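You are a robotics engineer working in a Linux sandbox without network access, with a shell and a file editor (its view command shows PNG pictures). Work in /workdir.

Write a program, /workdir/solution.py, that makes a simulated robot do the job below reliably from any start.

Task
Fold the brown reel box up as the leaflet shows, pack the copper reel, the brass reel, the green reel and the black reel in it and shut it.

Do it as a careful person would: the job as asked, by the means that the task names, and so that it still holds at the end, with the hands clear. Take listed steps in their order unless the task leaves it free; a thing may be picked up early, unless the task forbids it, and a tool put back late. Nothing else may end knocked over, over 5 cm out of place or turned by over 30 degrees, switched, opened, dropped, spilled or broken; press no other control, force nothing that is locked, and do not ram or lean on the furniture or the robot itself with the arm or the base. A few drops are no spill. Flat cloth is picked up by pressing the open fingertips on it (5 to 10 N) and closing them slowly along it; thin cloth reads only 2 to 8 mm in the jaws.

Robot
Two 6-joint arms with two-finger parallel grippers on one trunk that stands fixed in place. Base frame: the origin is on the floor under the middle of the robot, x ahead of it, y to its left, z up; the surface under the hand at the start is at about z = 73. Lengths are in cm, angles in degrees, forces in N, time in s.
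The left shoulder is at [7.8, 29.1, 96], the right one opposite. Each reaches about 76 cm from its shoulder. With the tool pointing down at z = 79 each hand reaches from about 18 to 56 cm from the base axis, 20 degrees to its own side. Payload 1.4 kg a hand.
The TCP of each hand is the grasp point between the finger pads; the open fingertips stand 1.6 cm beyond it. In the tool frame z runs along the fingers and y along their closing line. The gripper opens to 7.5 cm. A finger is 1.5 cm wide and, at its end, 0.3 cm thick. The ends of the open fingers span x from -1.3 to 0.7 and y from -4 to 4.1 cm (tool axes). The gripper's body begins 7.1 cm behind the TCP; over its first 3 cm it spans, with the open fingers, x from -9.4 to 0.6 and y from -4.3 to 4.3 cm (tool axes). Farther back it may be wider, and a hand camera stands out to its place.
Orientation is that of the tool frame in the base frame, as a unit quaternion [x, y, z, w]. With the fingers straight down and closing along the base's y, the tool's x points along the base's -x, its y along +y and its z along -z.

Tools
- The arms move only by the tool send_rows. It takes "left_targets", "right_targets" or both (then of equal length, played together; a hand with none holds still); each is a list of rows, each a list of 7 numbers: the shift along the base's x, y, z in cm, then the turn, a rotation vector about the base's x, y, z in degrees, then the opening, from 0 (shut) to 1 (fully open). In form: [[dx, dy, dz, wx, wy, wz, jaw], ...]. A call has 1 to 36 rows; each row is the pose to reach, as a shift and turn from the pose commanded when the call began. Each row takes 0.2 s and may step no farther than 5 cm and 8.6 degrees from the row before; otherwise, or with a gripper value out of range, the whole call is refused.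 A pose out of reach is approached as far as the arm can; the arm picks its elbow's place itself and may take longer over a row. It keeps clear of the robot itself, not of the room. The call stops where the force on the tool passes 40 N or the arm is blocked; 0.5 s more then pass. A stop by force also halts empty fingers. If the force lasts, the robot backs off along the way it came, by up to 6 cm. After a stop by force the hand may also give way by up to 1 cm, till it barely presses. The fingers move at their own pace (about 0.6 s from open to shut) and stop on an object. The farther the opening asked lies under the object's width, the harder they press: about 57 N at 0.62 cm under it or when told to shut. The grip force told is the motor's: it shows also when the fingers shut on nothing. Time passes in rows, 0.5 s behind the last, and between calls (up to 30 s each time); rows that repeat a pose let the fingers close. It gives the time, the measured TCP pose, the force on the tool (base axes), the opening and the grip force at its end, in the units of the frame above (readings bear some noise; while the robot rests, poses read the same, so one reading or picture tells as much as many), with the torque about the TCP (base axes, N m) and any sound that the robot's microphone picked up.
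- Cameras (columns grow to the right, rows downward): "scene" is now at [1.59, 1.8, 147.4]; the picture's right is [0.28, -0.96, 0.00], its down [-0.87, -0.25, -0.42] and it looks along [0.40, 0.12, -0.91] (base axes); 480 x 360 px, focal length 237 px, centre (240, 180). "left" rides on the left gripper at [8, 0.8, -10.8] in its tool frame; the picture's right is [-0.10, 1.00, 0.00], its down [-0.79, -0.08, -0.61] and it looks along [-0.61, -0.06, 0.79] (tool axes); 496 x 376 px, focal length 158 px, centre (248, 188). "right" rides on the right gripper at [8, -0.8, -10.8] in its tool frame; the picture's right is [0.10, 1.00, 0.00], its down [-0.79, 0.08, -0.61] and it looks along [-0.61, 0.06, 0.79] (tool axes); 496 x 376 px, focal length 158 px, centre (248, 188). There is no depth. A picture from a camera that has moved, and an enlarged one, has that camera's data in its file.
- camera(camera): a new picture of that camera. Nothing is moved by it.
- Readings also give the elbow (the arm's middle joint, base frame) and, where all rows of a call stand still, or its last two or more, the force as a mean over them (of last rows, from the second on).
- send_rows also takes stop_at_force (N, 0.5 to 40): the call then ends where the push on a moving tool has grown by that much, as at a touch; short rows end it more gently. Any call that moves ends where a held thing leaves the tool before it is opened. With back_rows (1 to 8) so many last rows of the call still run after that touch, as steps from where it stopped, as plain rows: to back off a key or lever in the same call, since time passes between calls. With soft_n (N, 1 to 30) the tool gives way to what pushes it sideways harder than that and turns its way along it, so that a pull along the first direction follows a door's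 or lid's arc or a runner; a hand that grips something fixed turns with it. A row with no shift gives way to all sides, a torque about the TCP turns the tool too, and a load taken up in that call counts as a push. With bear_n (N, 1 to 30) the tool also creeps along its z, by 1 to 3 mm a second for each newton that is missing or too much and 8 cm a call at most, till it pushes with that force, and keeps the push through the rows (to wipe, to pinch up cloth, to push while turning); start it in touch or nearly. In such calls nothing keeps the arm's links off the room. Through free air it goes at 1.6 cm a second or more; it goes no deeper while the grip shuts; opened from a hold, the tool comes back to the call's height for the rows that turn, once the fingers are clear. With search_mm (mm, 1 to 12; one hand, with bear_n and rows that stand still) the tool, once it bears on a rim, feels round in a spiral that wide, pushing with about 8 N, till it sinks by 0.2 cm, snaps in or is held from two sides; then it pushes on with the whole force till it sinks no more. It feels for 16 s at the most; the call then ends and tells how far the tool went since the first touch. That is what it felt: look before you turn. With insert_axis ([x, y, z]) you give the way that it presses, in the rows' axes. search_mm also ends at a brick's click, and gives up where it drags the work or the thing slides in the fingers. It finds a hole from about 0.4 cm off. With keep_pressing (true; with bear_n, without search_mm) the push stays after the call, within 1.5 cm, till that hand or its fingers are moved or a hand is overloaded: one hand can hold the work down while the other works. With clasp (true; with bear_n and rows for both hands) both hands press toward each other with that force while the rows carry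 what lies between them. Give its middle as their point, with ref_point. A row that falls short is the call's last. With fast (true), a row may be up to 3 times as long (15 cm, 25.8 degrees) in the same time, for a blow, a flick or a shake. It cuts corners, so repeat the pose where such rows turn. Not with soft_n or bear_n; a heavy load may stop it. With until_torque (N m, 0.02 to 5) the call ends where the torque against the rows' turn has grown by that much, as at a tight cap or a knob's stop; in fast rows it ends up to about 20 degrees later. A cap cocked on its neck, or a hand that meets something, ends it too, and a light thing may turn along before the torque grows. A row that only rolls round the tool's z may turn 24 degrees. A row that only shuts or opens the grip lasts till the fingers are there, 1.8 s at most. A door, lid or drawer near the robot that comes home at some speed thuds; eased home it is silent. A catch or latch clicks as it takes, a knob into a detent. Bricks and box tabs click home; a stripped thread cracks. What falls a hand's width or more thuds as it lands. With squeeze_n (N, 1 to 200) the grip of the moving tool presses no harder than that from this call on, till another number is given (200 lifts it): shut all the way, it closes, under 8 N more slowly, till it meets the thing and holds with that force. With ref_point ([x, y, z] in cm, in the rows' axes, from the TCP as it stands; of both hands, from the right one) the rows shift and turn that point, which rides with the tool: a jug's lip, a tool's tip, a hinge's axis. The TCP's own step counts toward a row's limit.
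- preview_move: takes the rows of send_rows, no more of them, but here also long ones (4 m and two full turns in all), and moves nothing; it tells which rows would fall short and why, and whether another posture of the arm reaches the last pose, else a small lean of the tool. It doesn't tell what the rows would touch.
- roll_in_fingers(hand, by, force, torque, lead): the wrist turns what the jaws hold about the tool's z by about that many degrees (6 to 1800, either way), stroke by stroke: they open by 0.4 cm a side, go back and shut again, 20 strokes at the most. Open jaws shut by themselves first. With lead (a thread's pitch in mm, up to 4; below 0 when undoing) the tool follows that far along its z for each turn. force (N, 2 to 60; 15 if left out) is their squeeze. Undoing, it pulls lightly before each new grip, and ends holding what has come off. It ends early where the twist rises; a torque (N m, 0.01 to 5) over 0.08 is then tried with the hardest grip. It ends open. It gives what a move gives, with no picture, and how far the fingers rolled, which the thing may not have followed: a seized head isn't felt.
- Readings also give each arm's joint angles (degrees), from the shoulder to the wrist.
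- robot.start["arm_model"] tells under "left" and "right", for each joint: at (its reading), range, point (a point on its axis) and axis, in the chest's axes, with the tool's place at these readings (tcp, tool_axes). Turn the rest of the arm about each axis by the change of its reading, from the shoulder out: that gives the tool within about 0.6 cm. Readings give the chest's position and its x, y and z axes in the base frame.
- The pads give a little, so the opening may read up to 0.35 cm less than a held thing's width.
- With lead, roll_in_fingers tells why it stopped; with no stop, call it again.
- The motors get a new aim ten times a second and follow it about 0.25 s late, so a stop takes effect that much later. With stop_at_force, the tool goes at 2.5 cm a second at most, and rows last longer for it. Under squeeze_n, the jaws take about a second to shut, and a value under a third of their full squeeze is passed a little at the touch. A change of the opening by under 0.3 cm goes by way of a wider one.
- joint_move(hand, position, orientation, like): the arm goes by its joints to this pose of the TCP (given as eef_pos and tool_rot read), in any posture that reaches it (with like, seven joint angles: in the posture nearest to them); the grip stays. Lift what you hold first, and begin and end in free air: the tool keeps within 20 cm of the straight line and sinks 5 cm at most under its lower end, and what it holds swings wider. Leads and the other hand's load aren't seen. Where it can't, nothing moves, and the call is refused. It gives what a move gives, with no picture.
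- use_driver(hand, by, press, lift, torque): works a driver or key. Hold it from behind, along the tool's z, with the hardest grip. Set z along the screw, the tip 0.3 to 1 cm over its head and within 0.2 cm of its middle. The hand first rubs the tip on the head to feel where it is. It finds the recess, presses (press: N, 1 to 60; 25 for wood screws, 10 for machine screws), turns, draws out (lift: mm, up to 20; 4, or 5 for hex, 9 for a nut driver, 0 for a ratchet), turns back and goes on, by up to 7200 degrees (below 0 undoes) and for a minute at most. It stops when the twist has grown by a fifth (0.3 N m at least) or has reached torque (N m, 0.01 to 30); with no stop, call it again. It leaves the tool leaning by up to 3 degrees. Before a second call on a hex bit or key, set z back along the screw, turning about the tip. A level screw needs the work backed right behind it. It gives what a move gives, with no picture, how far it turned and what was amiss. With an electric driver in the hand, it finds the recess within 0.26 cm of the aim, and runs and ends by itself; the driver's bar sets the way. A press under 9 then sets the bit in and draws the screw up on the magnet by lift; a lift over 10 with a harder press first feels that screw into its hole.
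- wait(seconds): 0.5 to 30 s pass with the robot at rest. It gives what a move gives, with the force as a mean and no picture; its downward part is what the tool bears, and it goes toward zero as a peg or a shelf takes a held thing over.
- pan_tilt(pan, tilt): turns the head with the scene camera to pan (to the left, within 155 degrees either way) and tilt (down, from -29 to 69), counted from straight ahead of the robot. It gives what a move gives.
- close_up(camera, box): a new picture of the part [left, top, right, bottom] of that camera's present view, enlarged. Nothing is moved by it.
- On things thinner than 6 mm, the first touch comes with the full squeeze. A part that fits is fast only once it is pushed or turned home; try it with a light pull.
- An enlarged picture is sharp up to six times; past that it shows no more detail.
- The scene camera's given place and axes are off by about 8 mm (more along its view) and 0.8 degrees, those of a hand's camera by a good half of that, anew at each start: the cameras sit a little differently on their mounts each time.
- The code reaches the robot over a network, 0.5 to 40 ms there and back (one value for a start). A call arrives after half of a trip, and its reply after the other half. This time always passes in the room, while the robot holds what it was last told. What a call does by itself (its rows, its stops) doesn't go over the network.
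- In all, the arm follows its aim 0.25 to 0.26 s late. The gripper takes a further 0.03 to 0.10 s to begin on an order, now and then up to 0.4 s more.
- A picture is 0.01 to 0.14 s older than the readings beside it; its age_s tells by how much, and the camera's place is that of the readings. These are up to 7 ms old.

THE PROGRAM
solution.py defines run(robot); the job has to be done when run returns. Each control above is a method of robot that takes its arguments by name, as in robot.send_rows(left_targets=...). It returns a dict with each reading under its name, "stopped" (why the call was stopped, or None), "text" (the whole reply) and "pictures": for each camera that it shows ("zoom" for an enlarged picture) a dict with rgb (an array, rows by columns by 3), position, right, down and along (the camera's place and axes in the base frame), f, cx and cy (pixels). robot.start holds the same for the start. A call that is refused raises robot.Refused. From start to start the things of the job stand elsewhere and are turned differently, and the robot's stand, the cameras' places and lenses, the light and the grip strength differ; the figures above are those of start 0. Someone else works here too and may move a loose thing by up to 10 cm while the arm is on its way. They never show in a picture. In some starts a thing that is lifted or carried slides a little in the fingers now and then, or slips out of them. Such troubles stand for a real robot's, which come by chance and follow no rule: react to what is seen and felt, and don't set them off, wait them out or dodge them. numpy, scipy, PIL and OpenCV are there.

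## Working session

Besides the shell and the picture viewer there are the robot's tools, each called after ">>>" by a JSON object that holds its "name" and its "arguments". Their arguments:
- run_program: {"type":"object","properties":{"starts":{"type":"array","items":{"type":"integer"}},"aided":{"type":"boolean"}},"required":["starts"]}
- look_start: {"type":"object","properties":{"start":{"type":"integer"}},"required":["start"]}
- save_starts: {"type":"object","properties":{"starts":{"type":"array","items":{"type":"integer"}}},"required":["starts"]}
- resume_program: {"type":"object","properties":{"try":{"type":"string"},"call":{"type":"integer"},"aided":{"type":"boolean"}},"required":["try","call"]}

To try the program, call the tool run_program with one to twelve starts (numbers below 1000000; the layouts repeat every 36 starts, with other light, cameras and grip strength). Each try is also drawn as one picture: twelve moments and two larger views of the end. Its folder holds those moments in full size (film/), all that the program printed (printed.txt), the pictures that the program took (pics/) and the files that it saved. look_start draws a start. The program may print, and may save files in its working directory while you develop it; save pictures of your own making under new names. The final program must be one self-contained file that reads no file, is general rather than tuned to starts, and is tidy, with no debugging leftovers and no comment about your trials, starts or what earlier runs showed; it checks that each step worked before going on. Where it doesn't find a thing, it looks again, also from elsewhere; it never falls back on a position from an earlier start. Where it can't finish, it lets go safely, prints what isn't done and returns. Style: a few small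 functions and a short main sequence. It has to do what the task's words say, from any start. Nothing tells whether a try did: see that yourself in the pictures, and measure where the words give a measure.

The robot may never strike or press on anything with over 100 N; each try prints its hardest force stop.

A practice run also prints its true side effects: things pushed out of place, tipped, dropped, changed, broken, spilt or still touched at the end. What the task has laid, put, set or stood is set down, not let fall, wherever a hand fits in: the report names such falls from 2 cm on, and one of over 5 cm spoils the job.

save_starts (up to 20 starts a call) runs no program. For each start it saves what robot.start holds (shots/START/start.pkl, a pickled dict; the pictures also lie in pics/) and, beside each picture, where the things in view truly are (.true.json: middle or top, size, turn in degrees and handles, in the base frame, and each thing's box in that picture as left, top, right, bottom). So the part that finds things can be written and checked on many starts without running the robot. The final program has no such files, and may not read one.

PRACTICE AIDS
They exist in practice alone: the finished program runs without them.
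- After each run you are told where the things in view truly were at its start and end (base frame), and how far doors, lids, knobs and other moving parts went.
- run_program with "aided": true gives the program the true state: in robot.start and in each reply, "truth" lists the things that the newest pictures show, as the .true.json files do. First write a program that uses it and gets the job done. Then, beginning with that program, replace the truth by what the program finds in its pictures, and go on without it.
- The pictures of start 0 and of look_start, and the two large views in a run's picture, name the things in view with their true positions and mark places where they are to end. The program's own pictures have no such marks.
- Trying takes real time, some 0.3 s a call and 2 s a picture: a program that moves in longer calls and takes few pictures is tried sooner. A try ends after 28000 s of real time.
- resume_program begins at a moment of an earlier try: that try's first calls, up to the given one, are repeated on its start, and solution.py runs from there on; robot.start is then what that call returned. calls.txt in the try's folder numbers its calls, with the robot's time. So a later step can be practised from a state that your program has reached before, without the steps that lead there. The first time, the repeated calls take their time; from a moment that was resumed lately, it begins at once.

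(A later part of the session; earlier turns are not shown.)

View /workdir/pics/rect.png

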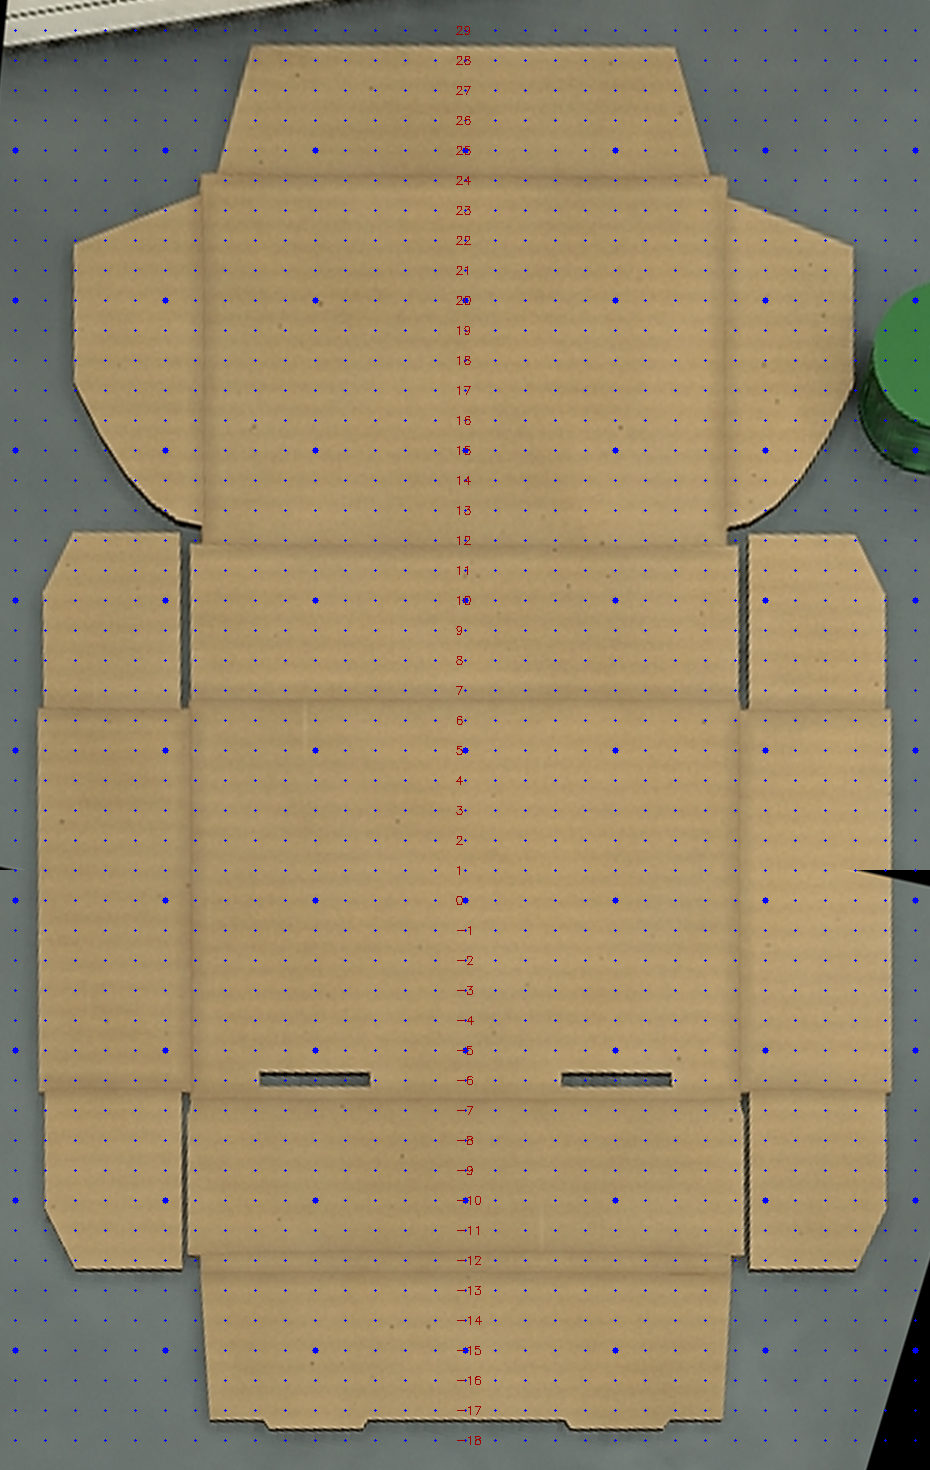

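```bash
cd /workdir && ls && cat exp/lib0.py && ls exp tools pics | head -80
```

```text
exp
pics
runs
shots
solution.py
start0
tools
import json, pickle
import numpy as np
from scipy.spatial.transform import Rotation as Rot
np.set_printoptions(precision=2,suppress=True,linewidth=200)
LOG=open('log.txt','w')
def log(*a): print(*a,file=LOG,flush=True)
def frame(z,y):
    z=np.array(z,float);z/=np.linalg.norm(z);y=np.array(y,float);y-=z*(y@z);y/=np.linalg.norm(y)
    return np.column_stack([np.cross(y,z),y,z])
def rot(ax,deg):
    ax={'x':[1,0,0],'y':[0,1,0],'z':[0,0,1]}[ax] if isinstance(ax,str) else ax
    return Rot.from_rotvec(np.array(ax,float)*np.radians(deg)).as_matrix()
DOWN=frame([0,0,-1],[0,1,0])
def proj(p,P):
    d=np.array(P)-p['position'];return np.array([p['cx']+p['f']*(d@p['right'])/(d@p['along']),p['cy']+p['f']*(d@p['down'])/(d@p['along'])])
SH={'right side':'RS','left side':'LS','right front ear':'RF','left front ear':'LF','right back ear':'RB','left back ear':'LB','front wall':'FW','wall top':'WT','inner wall':'IW','back wall':'BW','lid':'LID','lid flap':'FL','right lid wing':'RW','left lid wing':'LW'}
class Kin:
    def __init__(s,m):
        k=[0,1,3,4,5,6];s.at=np.radians(m['at'])[k];s.lim=np.radians(m['range'])[k];s.pt=np.array(m['point'])[k]+[0,0,96];s.ax=np.array(m['axis'])[k];s.ax/=np.linalg.norm(s.ax,axis=1)[:,None]
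        s.p=np.array(m['tcp'])+[0,0,96];s.R=Rot.from_matrix(np.array(m['tool_axes']).T).as_matrix()
    def fk(s,q):
        R=np.eye(3);t=np.zeros(3);A=[];P=[]
        for a,p,Q in zip(s.ax,s.pt,Rot.from_rotvec(s.ax*(q-s.at)[:,None]).as_matrix()):
            A.append(R@a);P.append(R@p+t);t=t+R@(p-Q@p);R=R@Q
        p=R@s.p+t;A=np.array(A);s.P=np.array(P)
        return p,R@s.R,np.vstack([np.cross(A,p-s.P).T/100,A.T])
    def ik(s,p,R,q):
        q=q.copy()
        for i in range(40):
            a,b,J=s.fk(q);e=np.r_[(p-a)/100,Rot.from_matrix(R@b.T).as_rotvec()]
            if abs(e).max()<1e-5: break
            d=np.linalg.solve(J.T@J+1e-5*np.eye(6),J.T@e);q+=d*min(1,.4/abs(d).max())
        return q
def joints(r,h): return np.radians(r[h+'_joint angles'])[[0,1,3,4,5,6]]
DATA=[]
MODEL={'left': {'at': [34.99, 23.11, 0.0, 85.23, 71.19, 90.48, 35.04], 'range': [[-148.0, 173.0], [-88.0, 118.0], [0.0, 0.0], [2.0, 175.0], [-88.0, 88.0], [2.0, 178.0], [-118.0, 118.0]], 'point': [[6.0, 30.0, -4.09], [7.64, 28.85, 0.0], [7.64, 28.85, 0.0], [16.13, 22.91, 24.28], [36.72, 8.49, 22.27], [40.01, 6.19, 14.9], [36.82, 8.46, 11.34]], 'axis': [[0.0, 0.0, -1.0], [0.5735, 0.8192, 0.0], [0.0, 0.0, 0.0], [0.5735, 0.8192, 0.0], [0.5735, 0.8192, 0.0], [0.8192, -0.5734, 0.0083], [-0.0116, -0.0021, 0.9999]], 'slides': [False, False, False, False, False, False, False], 'tcp': [32.57, 8.49, -1.81], 'tool_axes': [[-0.9999, -0.0009, -0.0116], [-0.0009, 1.0, 0.0021], [0.0116, 0.0021, -0.9999]]}, 'right': {'at': [26.94, 8.84, 0.0, 90.86, 80.15, 89.55, 26.96], 'range': [[-148.0, 173.0], [-88.0, 118.0], [0.0, 0.0], [2.0, 175.0], [-88.0, 88.0], [2.0, 178.0], [-118.0, 118.0]], 'point': [[6.0, -30.0, -4.09], [7.78, -29.09, 0.0], [7.78, -29.09, 0.0], [11.4, -27.25, 26.09], [33.83, -15.85, 27.87], [37.37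, -14.06, 20.48], [33.84, -15.82, 16.94]], 'axis': [[0.0, 0.0, 1.0], [-0.4531, 0.8915, 0.0], [0.0, 0.0, 0.0], [-0.4531, 0.8915, 0.0], [-0.4531, 0.8915, 0.0], [-0.8915, -0.4531, -0.0026], [-0.0013, 0.0082, -1.0]], 'slides': [False, False, False, False, False, False, False], 'tcp': [29.43, -15.71, 3.85], 'tool_axes': [[-1.0, 0.0002, 0.0013], [0.0002, 1.0, 0.0082], [-0.0013, 0.0082, -1.0]]}}
class Bot:
    def __init__(s,robot):
        s.robot=robot;s.r=robot.start;s.T={};s.see(s.r);s.K={h:Kin(MODEL[h]) for h in MODEL}
        if 'left_eef_pos' not in s.r: s.r=robot.wait(seconds=.5)
        s.cmd={h:s.pose(h) for h in('left','right')};s.jaw={h:min(1,max(0,s.r[h+'_gripper_width']/7.5)) for h in s.cmd}
    def push(s,h,w,F,finger=0):
        K=s.K[h];q=K.ik(w[0],w[1],joints(s.r,h));p,R,J=K.fk(q);F=s.B@np.array(F,float)
        p,R,_=K.fk(q+J.T@np.r_[F,np.cross(R@[-.15,finger*w[2]*3.75,1.6],F)/100]/[80,80,80,10,10,10]);return p,R,w[2]
    def see(s,r):
        for t in r.get('truth',[]): s.T[t['name']]=t
        s.now={t['name'] for t in r.get('truth',[])}
    def pose(s,h): return np.array(s.r[h+'_eef_pos']),Rot.from_quat(s.r[h+'_tool_rot']).as_matrix()
    def boxframe(s):
        b=s.T['brown reel box'];s.o=np.array(b['centre'][:2]+[73.]);s.B=rot('z',b['yaw']+90)
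    def tip(s,p,R=DOWN,jaw=0,finger=0):
        R=s.B@R;return s.o+s.B@np.array(p,float)-R@[-.15,finger*jaw*3.75,1.6],R,jaw
    def state(s,tag='',hands=('left','right')):
        b=s.T['brown reel box']
        t=f"{tag} t={s.r['time_s']} box{b['centre']}{b['yaw']:.0f}/{b['tilt']} "+' '.join(f"{v}={s.T['brown reel box '+k]['now']:.0f}" for k,v in SH.items() if 'brown reel box '+k in s.now and abs(s.T['brown reel box '+k]['now'])>.5)
        for h in hands:
            p,R=s.pose(h);t+=f" | {h[0]} tip{s.B.T@(p+R@[-.15,0,1.6]-s.o)} lag{s.B.T@(p-s.cmd[h][0])} {np.degrees(Rot.from_matrix(R@s.cmd[h][1].T).magnitude()):.1f} F{np.round(s.B.T@s.r[h+'_force'],0)} w{s.r[h+'_gripper_width']}"
        log(t)
    def jm(s,h,p,R,jaw=None):
        s.r=s.robot.joint_move(hand=h,position=list(map(float,p)),orientation=Rot.from_matrix(R).as_quat().tolist());s.see(s.r);s.cmd[h]=(np.array(p,float),R)
    def go(s,left=None,right=None,step=3.,tag=None,**kw):
        W={h:([w] if isinstance(w,tuple) else w) for h,w in(('left',left),('right',right)) if w is not None}
        cur={h:(*s.cmd[h],s.jaw[h]) for h in W};seq={h:[] for h in W}
        for i in range(max(map(len,W.values()))):
            nx={h:W[h][min(i,len(W[h])-1)] for h in W}
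            rv={h:Rot.from_matrix(nx[h][1]@cur[h][1].T).as_rotvec() for h in W}
            n=max(1,*[int(np.ceil(max(np.linalg.norm(nx[h][0]-cur[h][0])/step,np.degrees(np.linalg.norm(rv[h]))/7))) for h in W])
            for h in W:
                for k in range(1,n+1): seq[h].append((cur[h][0]+(nx[h][0]-cur[h][0])*k/n,Rot.from_rotvec(rv[h]*k/n).as_matrix()@cur[h][1],cur[h][2]+(nx[h][2]-cur[h][2])*k/n))
            cur=nx
        N=len(next(iter(seq.values())))
        for a in range(0,N,36):
            rows={h+'_targets':[[*map(float,p-s.cmd[h][0]),*map(float,Rot.from_matrix(R@s.cmd[h][1].T).as_rotvec(degrees=True)),float(np.clip(j,0,1))] for p,R,j in seq[h][a:a+36]] for h in W}
            s.r=s.robot.send_rows(**rows,**kw);s.see(s.r)
            extra=[l for l in s.r['text'].split('\n') if not l.startswith(('left_','right_','chest','head','time_s','stops so far','left joints allow','right joints allow'))]
            if extra: log('   >>',extra)
            for h in W:
                e=seq[h][a:a+36][-1];s.cmd[h]=e[:2];s.jaw[h]=e[2]
                if s.r['stopped'] or 'bear_n' in kw: s.cmd[h]=s.pose(h)
            DATA.append((dict(s.cmd),s.r));pickle.dump(DATA,open('data.pkl','wb'))
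            if s.r['stopped']: break
        if tag is not None: s.state(tag,tuple(W))
        return s.r
    def cam(s,c='scene'):
        r=s.robot.camera(camera=c);s.see(r)
        if c=='scene': s.pic=r['pictures'][c]
        return r['pictures'][c]
    def zoom(s,P=(0,0,2),w=45):
        P=s.o+s.B@np.array(P,float);c=proj(s.pic,P);w=w*s.pic['f']/np.linalg.norm(P-s.pic['position']);h=w*.75
        r=s.robot.close_up(camera='scene',box=[int(c[0]-w/2),int(c[1]-h/2),int(c[0]+w/2),int(c[1]+h/2)]);s.see(r);return r['pictures']['zoom']
    def begin(s):
        s.go(left=(np.array([30,35,95.]),DOWN,0),right=(np.array([30,-35,95.]),DOWN,0),step=4.5)
        s.robot.pan_tilt(pan=0,tilt=60);s.cam();s.boxframe()
exp:
e1.py
e2.py
lib0.py

pics:
blank.png
grip.png
leaf.png
m.png
ov0.png
ov1.png
ov2.png
rect.png

tools:
fitk.py
forces.py
geom.py
last.sh
mont.py
overview.py
rect.py
```

```bash
cd /workdir && cat exp/e1.py && cat exp/e2.py && cat tools/mont.py tools/last.sh && ls start0 start0/pics
```

```text
def run(robot):
    b=Bot(robot);b.begin();b.zoom()
    for sg,h,o,name in[(1,'right','left','right side'),(-1,'left','right','left side')][:1]:
      Rl=rot('x',-25*sg)@DOWN
      b.go(**{o:b.tip([0,5*sg,4],Rl)})
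      b.go(**{o:[b.tip([0,5*sg,-.5],Rl),b.push(o,b.tip([0,5*sg,0],Rl),[0,-7*sg,-28])]},step=1,tag='down')
      ang=lambda:b.T['brown reel box '+name]['now']
      for lean,N,jaw,follow,wait in [(8,14,.4,1,15),(8,14,.4,1,0),(8,18,.4,1.3,0)]:
        log('try',lean,N,jaw)
        P=lambda v,z,F,t=0:b.push(h,b.tip([0,v*sg,z],rot('x',sg*(lean-t))@DOWN,jaw,-sg),[F[0],F[1]*sg,F[2]],-sg)
        G=lambda w,**k:b.go(**{h:w},**k)
        G(P(-15,4,[0,0,0]));G(P(-15,0,[0,0,-4]),step=1)
        G([P(-14.3,0,[0,6,-5]),P(-14.3,0,[0,N,-8])],step=1,tag='in')
        for i in range(12):
            a=ang()+8;c,s=np.cos(np.radians(a)),np.sin(np.radians(a));c0,s0=np.cos(np.radians(ang())),np.sin(np.radians(ang()))
            G(P(-9.15-5.1*c,5.1*s,[0,N*c0+4*s0,-N*s0+4*c0],follow*min(ang(),25)),step=1,tag=f'a={a:.0f}')
            if i==1 and wait:
                b.r=robot.wait(seconds=wait);b.see(b.r);b.state('wait',(h,))
            if ang()<a-12 or ang()>45: break
        G([P(-13,6,[0,0,0]),P(-17,7,[0,0,0])],tag='out')
        if ang()>8: break
def run(robot):
    b=Bot(robot);b.cam();b.boxframe();b.zoom();b.state('start',())
    Rr=rot('x',30)@DOWN
    T=lambda a,r=3.8:b.tip([0,-9.15-r*np.cos(np.radians(a)),r*np.sin(np.radians(a))],Rr)
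    b.go(right=[b.tip([0,-17,5.],Rr),b.tip([0,-17,.6],Rr),T(10),T(30)],step=1.5)
    for a,w,F in [(135,0,4),(135,0,4),(135,8,4),(165,0,5),(180,0,8),(180,0,20)]:
        k=np.radians(a)
        b.go(right=[T(k) for k in np.arange(45,a+1,15)]+[b.push('right',T(a),[0,F*np.sin(k),F*np.cos(k)])],step=1.5,tag=f'fold {a}')
        if w: b.r=robot.wait(seconds=w);b.see(b.r);b.state('wait',('right',))
        b.go(right=[T(k) for k in np.arange(a,44,-22)],step=2,tag=f'back')
import sys,glob,cv2,numpy as np,subprocess,os
# usage: mont.py [run|last] [pattern] [cols] [width] [slice]
a=sys.argv[1:]+[None]*5
run=subprocess.check_output('/workdir/tools/last.sh').decode().strip() if a[0] in(None,'last') else glob.glob(f'/workdir/runs/{int(a[0]):03d}_*')[0]
fs=[f for f in sorted(glob.glob(run+'/'+(a[1] or 'pics/*.png'))) if '/000_' not in f]
if a[4]: fs=eval('fs[%s]'%a[4]) if ':' in a[4] else [fs[int(i)] for i in a[4].split(',')]
cols=int(a[2] or 3);w=int(a[3] or 480);h=w*3//4
ims=[]
for f in fs:
    im=cv2.resize(cv2.imread(f),(w,h),interpolation=cv2.INTER_CUBIC if w>496 else cv2.INTER_AREA);cv2.putText(im,os.path.basename(f)[:-4],(3,14),0,.45,(0,255,255),1);ims.append(im)
while len(ims)%cols: ims.append(ims[0]*0)
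cv2.imwrite('/workdir/pics/m.png',np.vstack([np.hstack(ims[i:i+cols]) for i in range(0,len(ims),cols)]))
#!/bin/bash
ls -d /workdir/runs/* | sort -t/ -k4 -n | tail -1
start0:
pics

start0/pics:
000_left.json
000_left.png
000_right.json
000_right.png
000_scene.json
000_scene.png
```

View /workdir/start0/pics/000_scene.png

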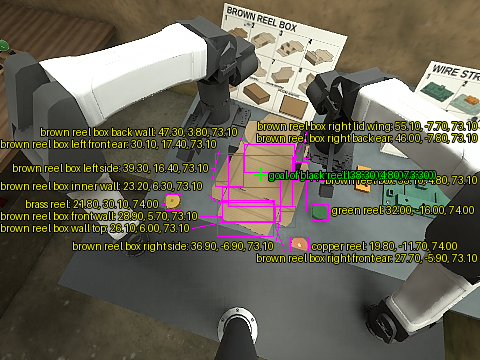

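View /workdir/pics/leaf.png

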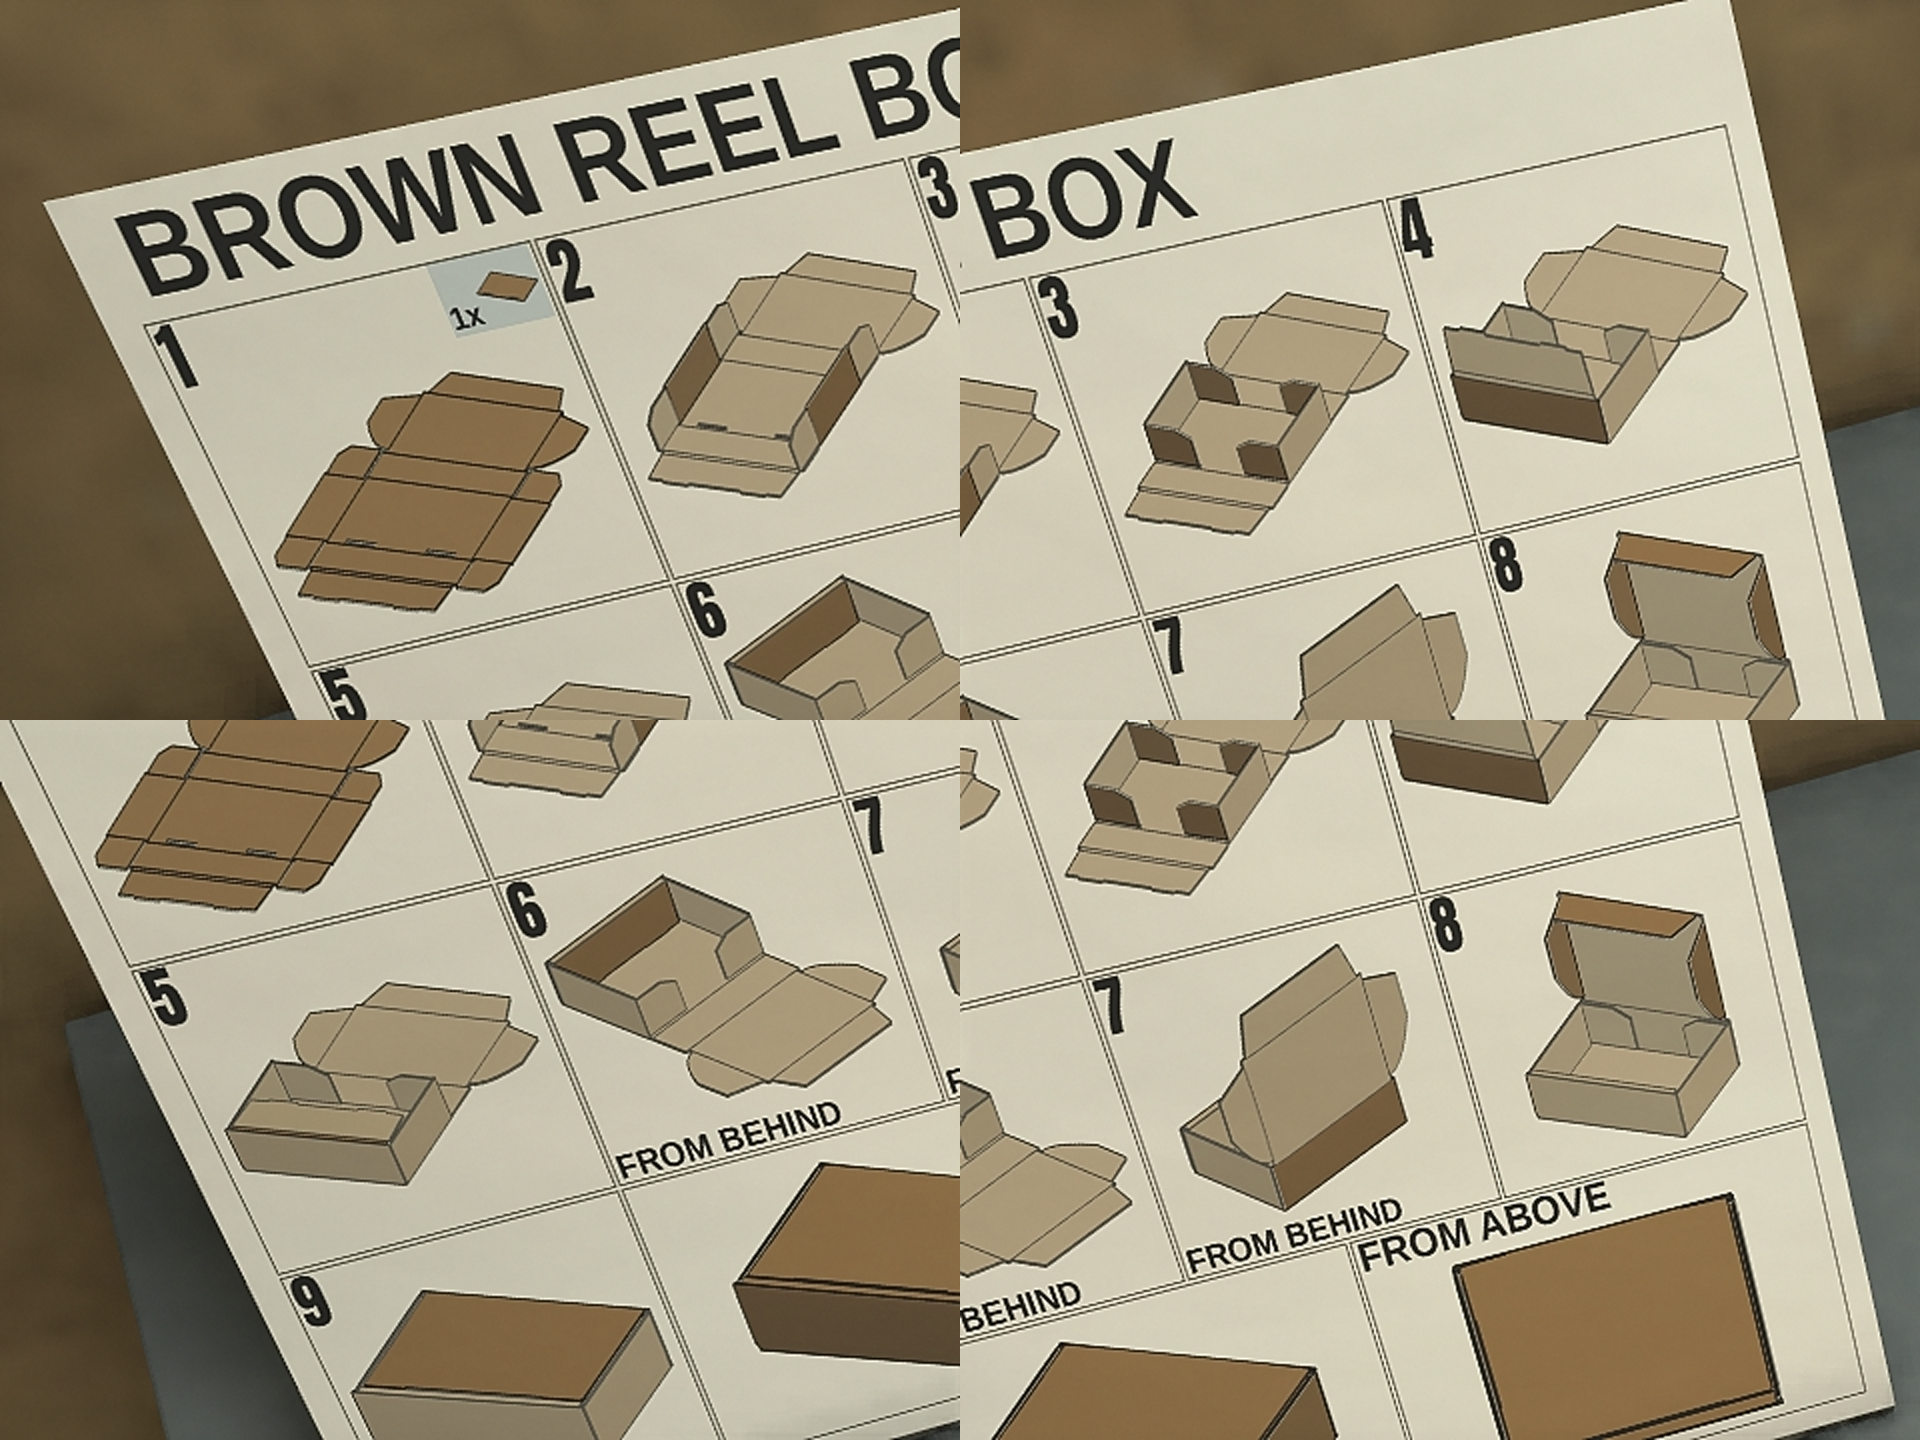

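View /workdir/pics/grip.png

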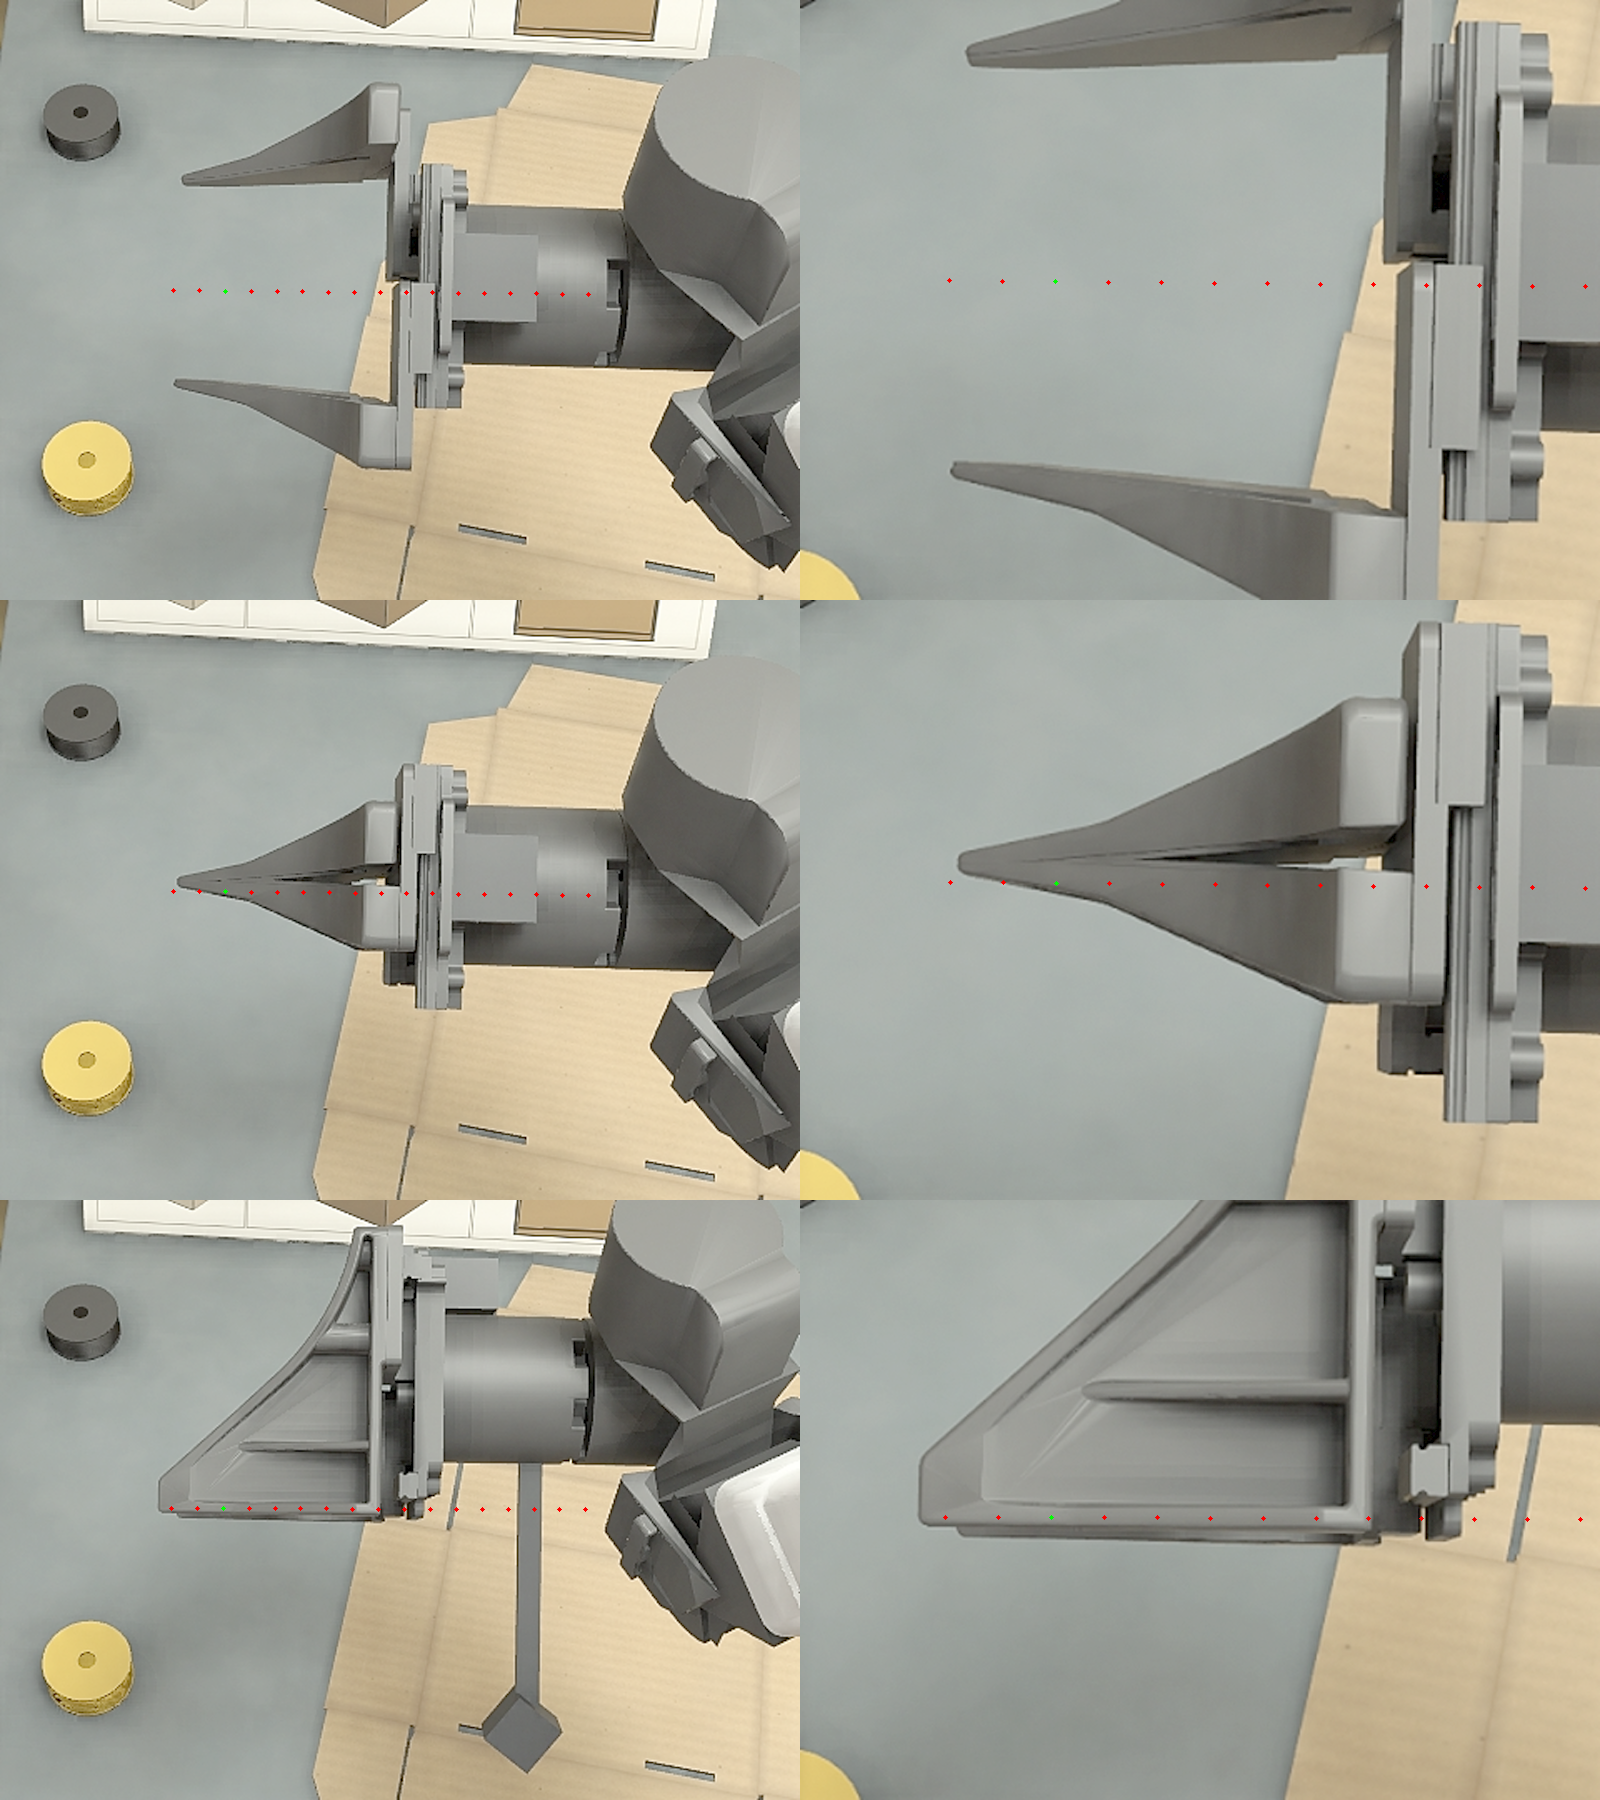

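```bash
cd /workdir && ls shots/11 shots/11/pics 2>/dev/null; cat shots/11/pics/000_scene.true.json 2>/dev/null | head -c 7000; ls runs
```

```text
shots/11:
pics
start.pkl

shots/11/pics:
000_left.json
000_left.png
000_left.true.json
000_right.json
000_right.png
000_right.true.json
000_scene.json
000_scene.png
000_scene.true.json
{"time_s": 0.0, "things": [{"name": "brown reel box", "centre": [38.4, -0.5, 73.1], "size": [18.3, 13.3, 0.3], "yaw": -93.0, "tilt": 0, "foot_top_z": [73.0, 73.3], "box": [203, 195, 247, 227]}, {"name": "copper reel", "centre": [26.1, -39.8, 74.0], "size": [4.8, 4.8, 2.0], "yaw": -164.0, "tilt": 0, "foot_top_z": [73.0, 75.0], "box": [315, 215, 328, 228]}, {"name": "brown reel box inside", "top": [38.6, -0.5, 73.3], "size": [15.6, 9.6], "yaw": -93.0}, {"name": "brass reel", "centre": [27.3, 18.8, 74.0], "size": [4.8, 4.8, 2.0], "yaw": -94.0, "tilt": 0, "foot_top_z": [73.0, 75.0], "box": [171, 236, 185, 249]}, {"name": "green reel", "centre": [46.5, -28.7, 74.0], "size": [4.8, 4.8, 2.0], "yaw": -96.0, "tilt": 0, "foot_top_z": [73.0, 75.0], "box": [276, 182, 283, 190]}, {"name": "black reel", "centre": [35.6, 18.5, 74.0], "size": [4.8, 4.8, 2.0], "yaw": 61.0, "tilt": 0, "foot_top_z": [73.0, 75.0], "box": [173, 217, 186, 229]}, {"name": "brown reel box left front ear", "centre": [29.8, 11.6, 73.1], "handles": [[27.5, 10.7, 73.1]], "moves": "turns", "axis": [0.05, 1.0, 0.0], "pivot": [32.7, 11.6, 73.1], "now": -0.0, "shut_open": [90.0, 0.0], "box": [191, 226, 203, 242]}, {"name": "brown reel box left side", "centre": [39.1, 11.2, 73.1], "moves": "turns", "axis": [1.0, -0.05, 0.0], "pivot": [38.9, 8.6, 73.1], "now": 0.0, "shut_open": [90.0, 0.0], "box": [191, 199, 203, 228]}, {"name": "brown reel box front wall", "centre": [29.2, 0.0, 73.1], "moves":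 "turns", "axis": [0.05, 1.0, 0.0], "pivot": [31.8, -0.2, 73.1], "now": -0.0, "shut_open": [90.0, 0.0], "box": [203, 222, 249, 240]}, {"name": "brown reel box wall top", "centre": [26.3, 0.1, 73.1], "moves": "turns", "axis": [0.05, 1.0, 0.0], "pivot": [26.7, 0.1, 73.1], "now": -0.0, "shut_open": [90.0, 0.0], "box": [204, 234, 248, 241]}, {"name": "brown reel box inner wall", "centre": [23.5, 0.3, 73.1], "handles": [[21.8, 0.3, 73.1]], "moves": "turns", "axis": [0.05, 1.0, 0.0], "pivot": [26.0, 0.1, 73.1], "now": -0.0, "shut_open": [90.0, 0.0], "box": [204, 236, 249, 254]}, {"name": "brown reel box left back ear", "centre": [48.2, 10.7, 73.1], "handles": [[50.4, 9.5, 73.1]], "moves": "turns", "axis": [-0.05, -1.0, 0.0], "pivot": [45.4, 10.9, 73.1], "now": 0.0, "shut_open": [90.0, 0.0], "box": [192, 191, 202, 200]}, {"name": "brown reel box right front ear", "centre": [28.6, -11.7, 73.1], "handles": [[26.3, -11.2, 73.1]], "moves": "turns", "axis": [0.05, 1.0, 0.0], "pivot": [31.5, -12.0, 73.1], "now": -0.0, "shut_open": [90.0, 0.0], "box": [248, 220, 260, 236]}, {"name": "brown reel box back wall", "centre": [47.7, -1.0, 73.1], "moves": "turns", "axis": [-0.05, -1.0, 0.0], "pivot": [45.1, -0.9, 73.1], "now": -0.0, "shut_open": [90.0, 0.0], "box": [203, 185, 243, 199]}, {"name": "brown reel box right side", "centre": [37.8, -12.2, 73.1], "moves": "turns", "axis": [-1.0, 0.05, 0.0], "pivot": [38.0, -9.7, 73.1], "now": 0.0, "shut_open": [90.0, 0.0], "box": [243, 194, 259, 222]}, {"name": "brown reel box right back ear", "centre": [47.0, -12.7, 73.1], "handles": [[49.2, -12.4, 73.1]], "moves": "turns", "axis": [-0.05, -1.0, 0.0], "pivot": [44.1, -12.6, 73.1], "now": 0.0, "shut_open": [90.0, 0.0], "box": [242, 184, 254, 195]}]}003_start5
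004_start5
005_start26
006_start26
007_start11
008_start11
009_start11
010_start11
011_start11
012_start11
013_start11
014_start11
015_start11
016_start11
```

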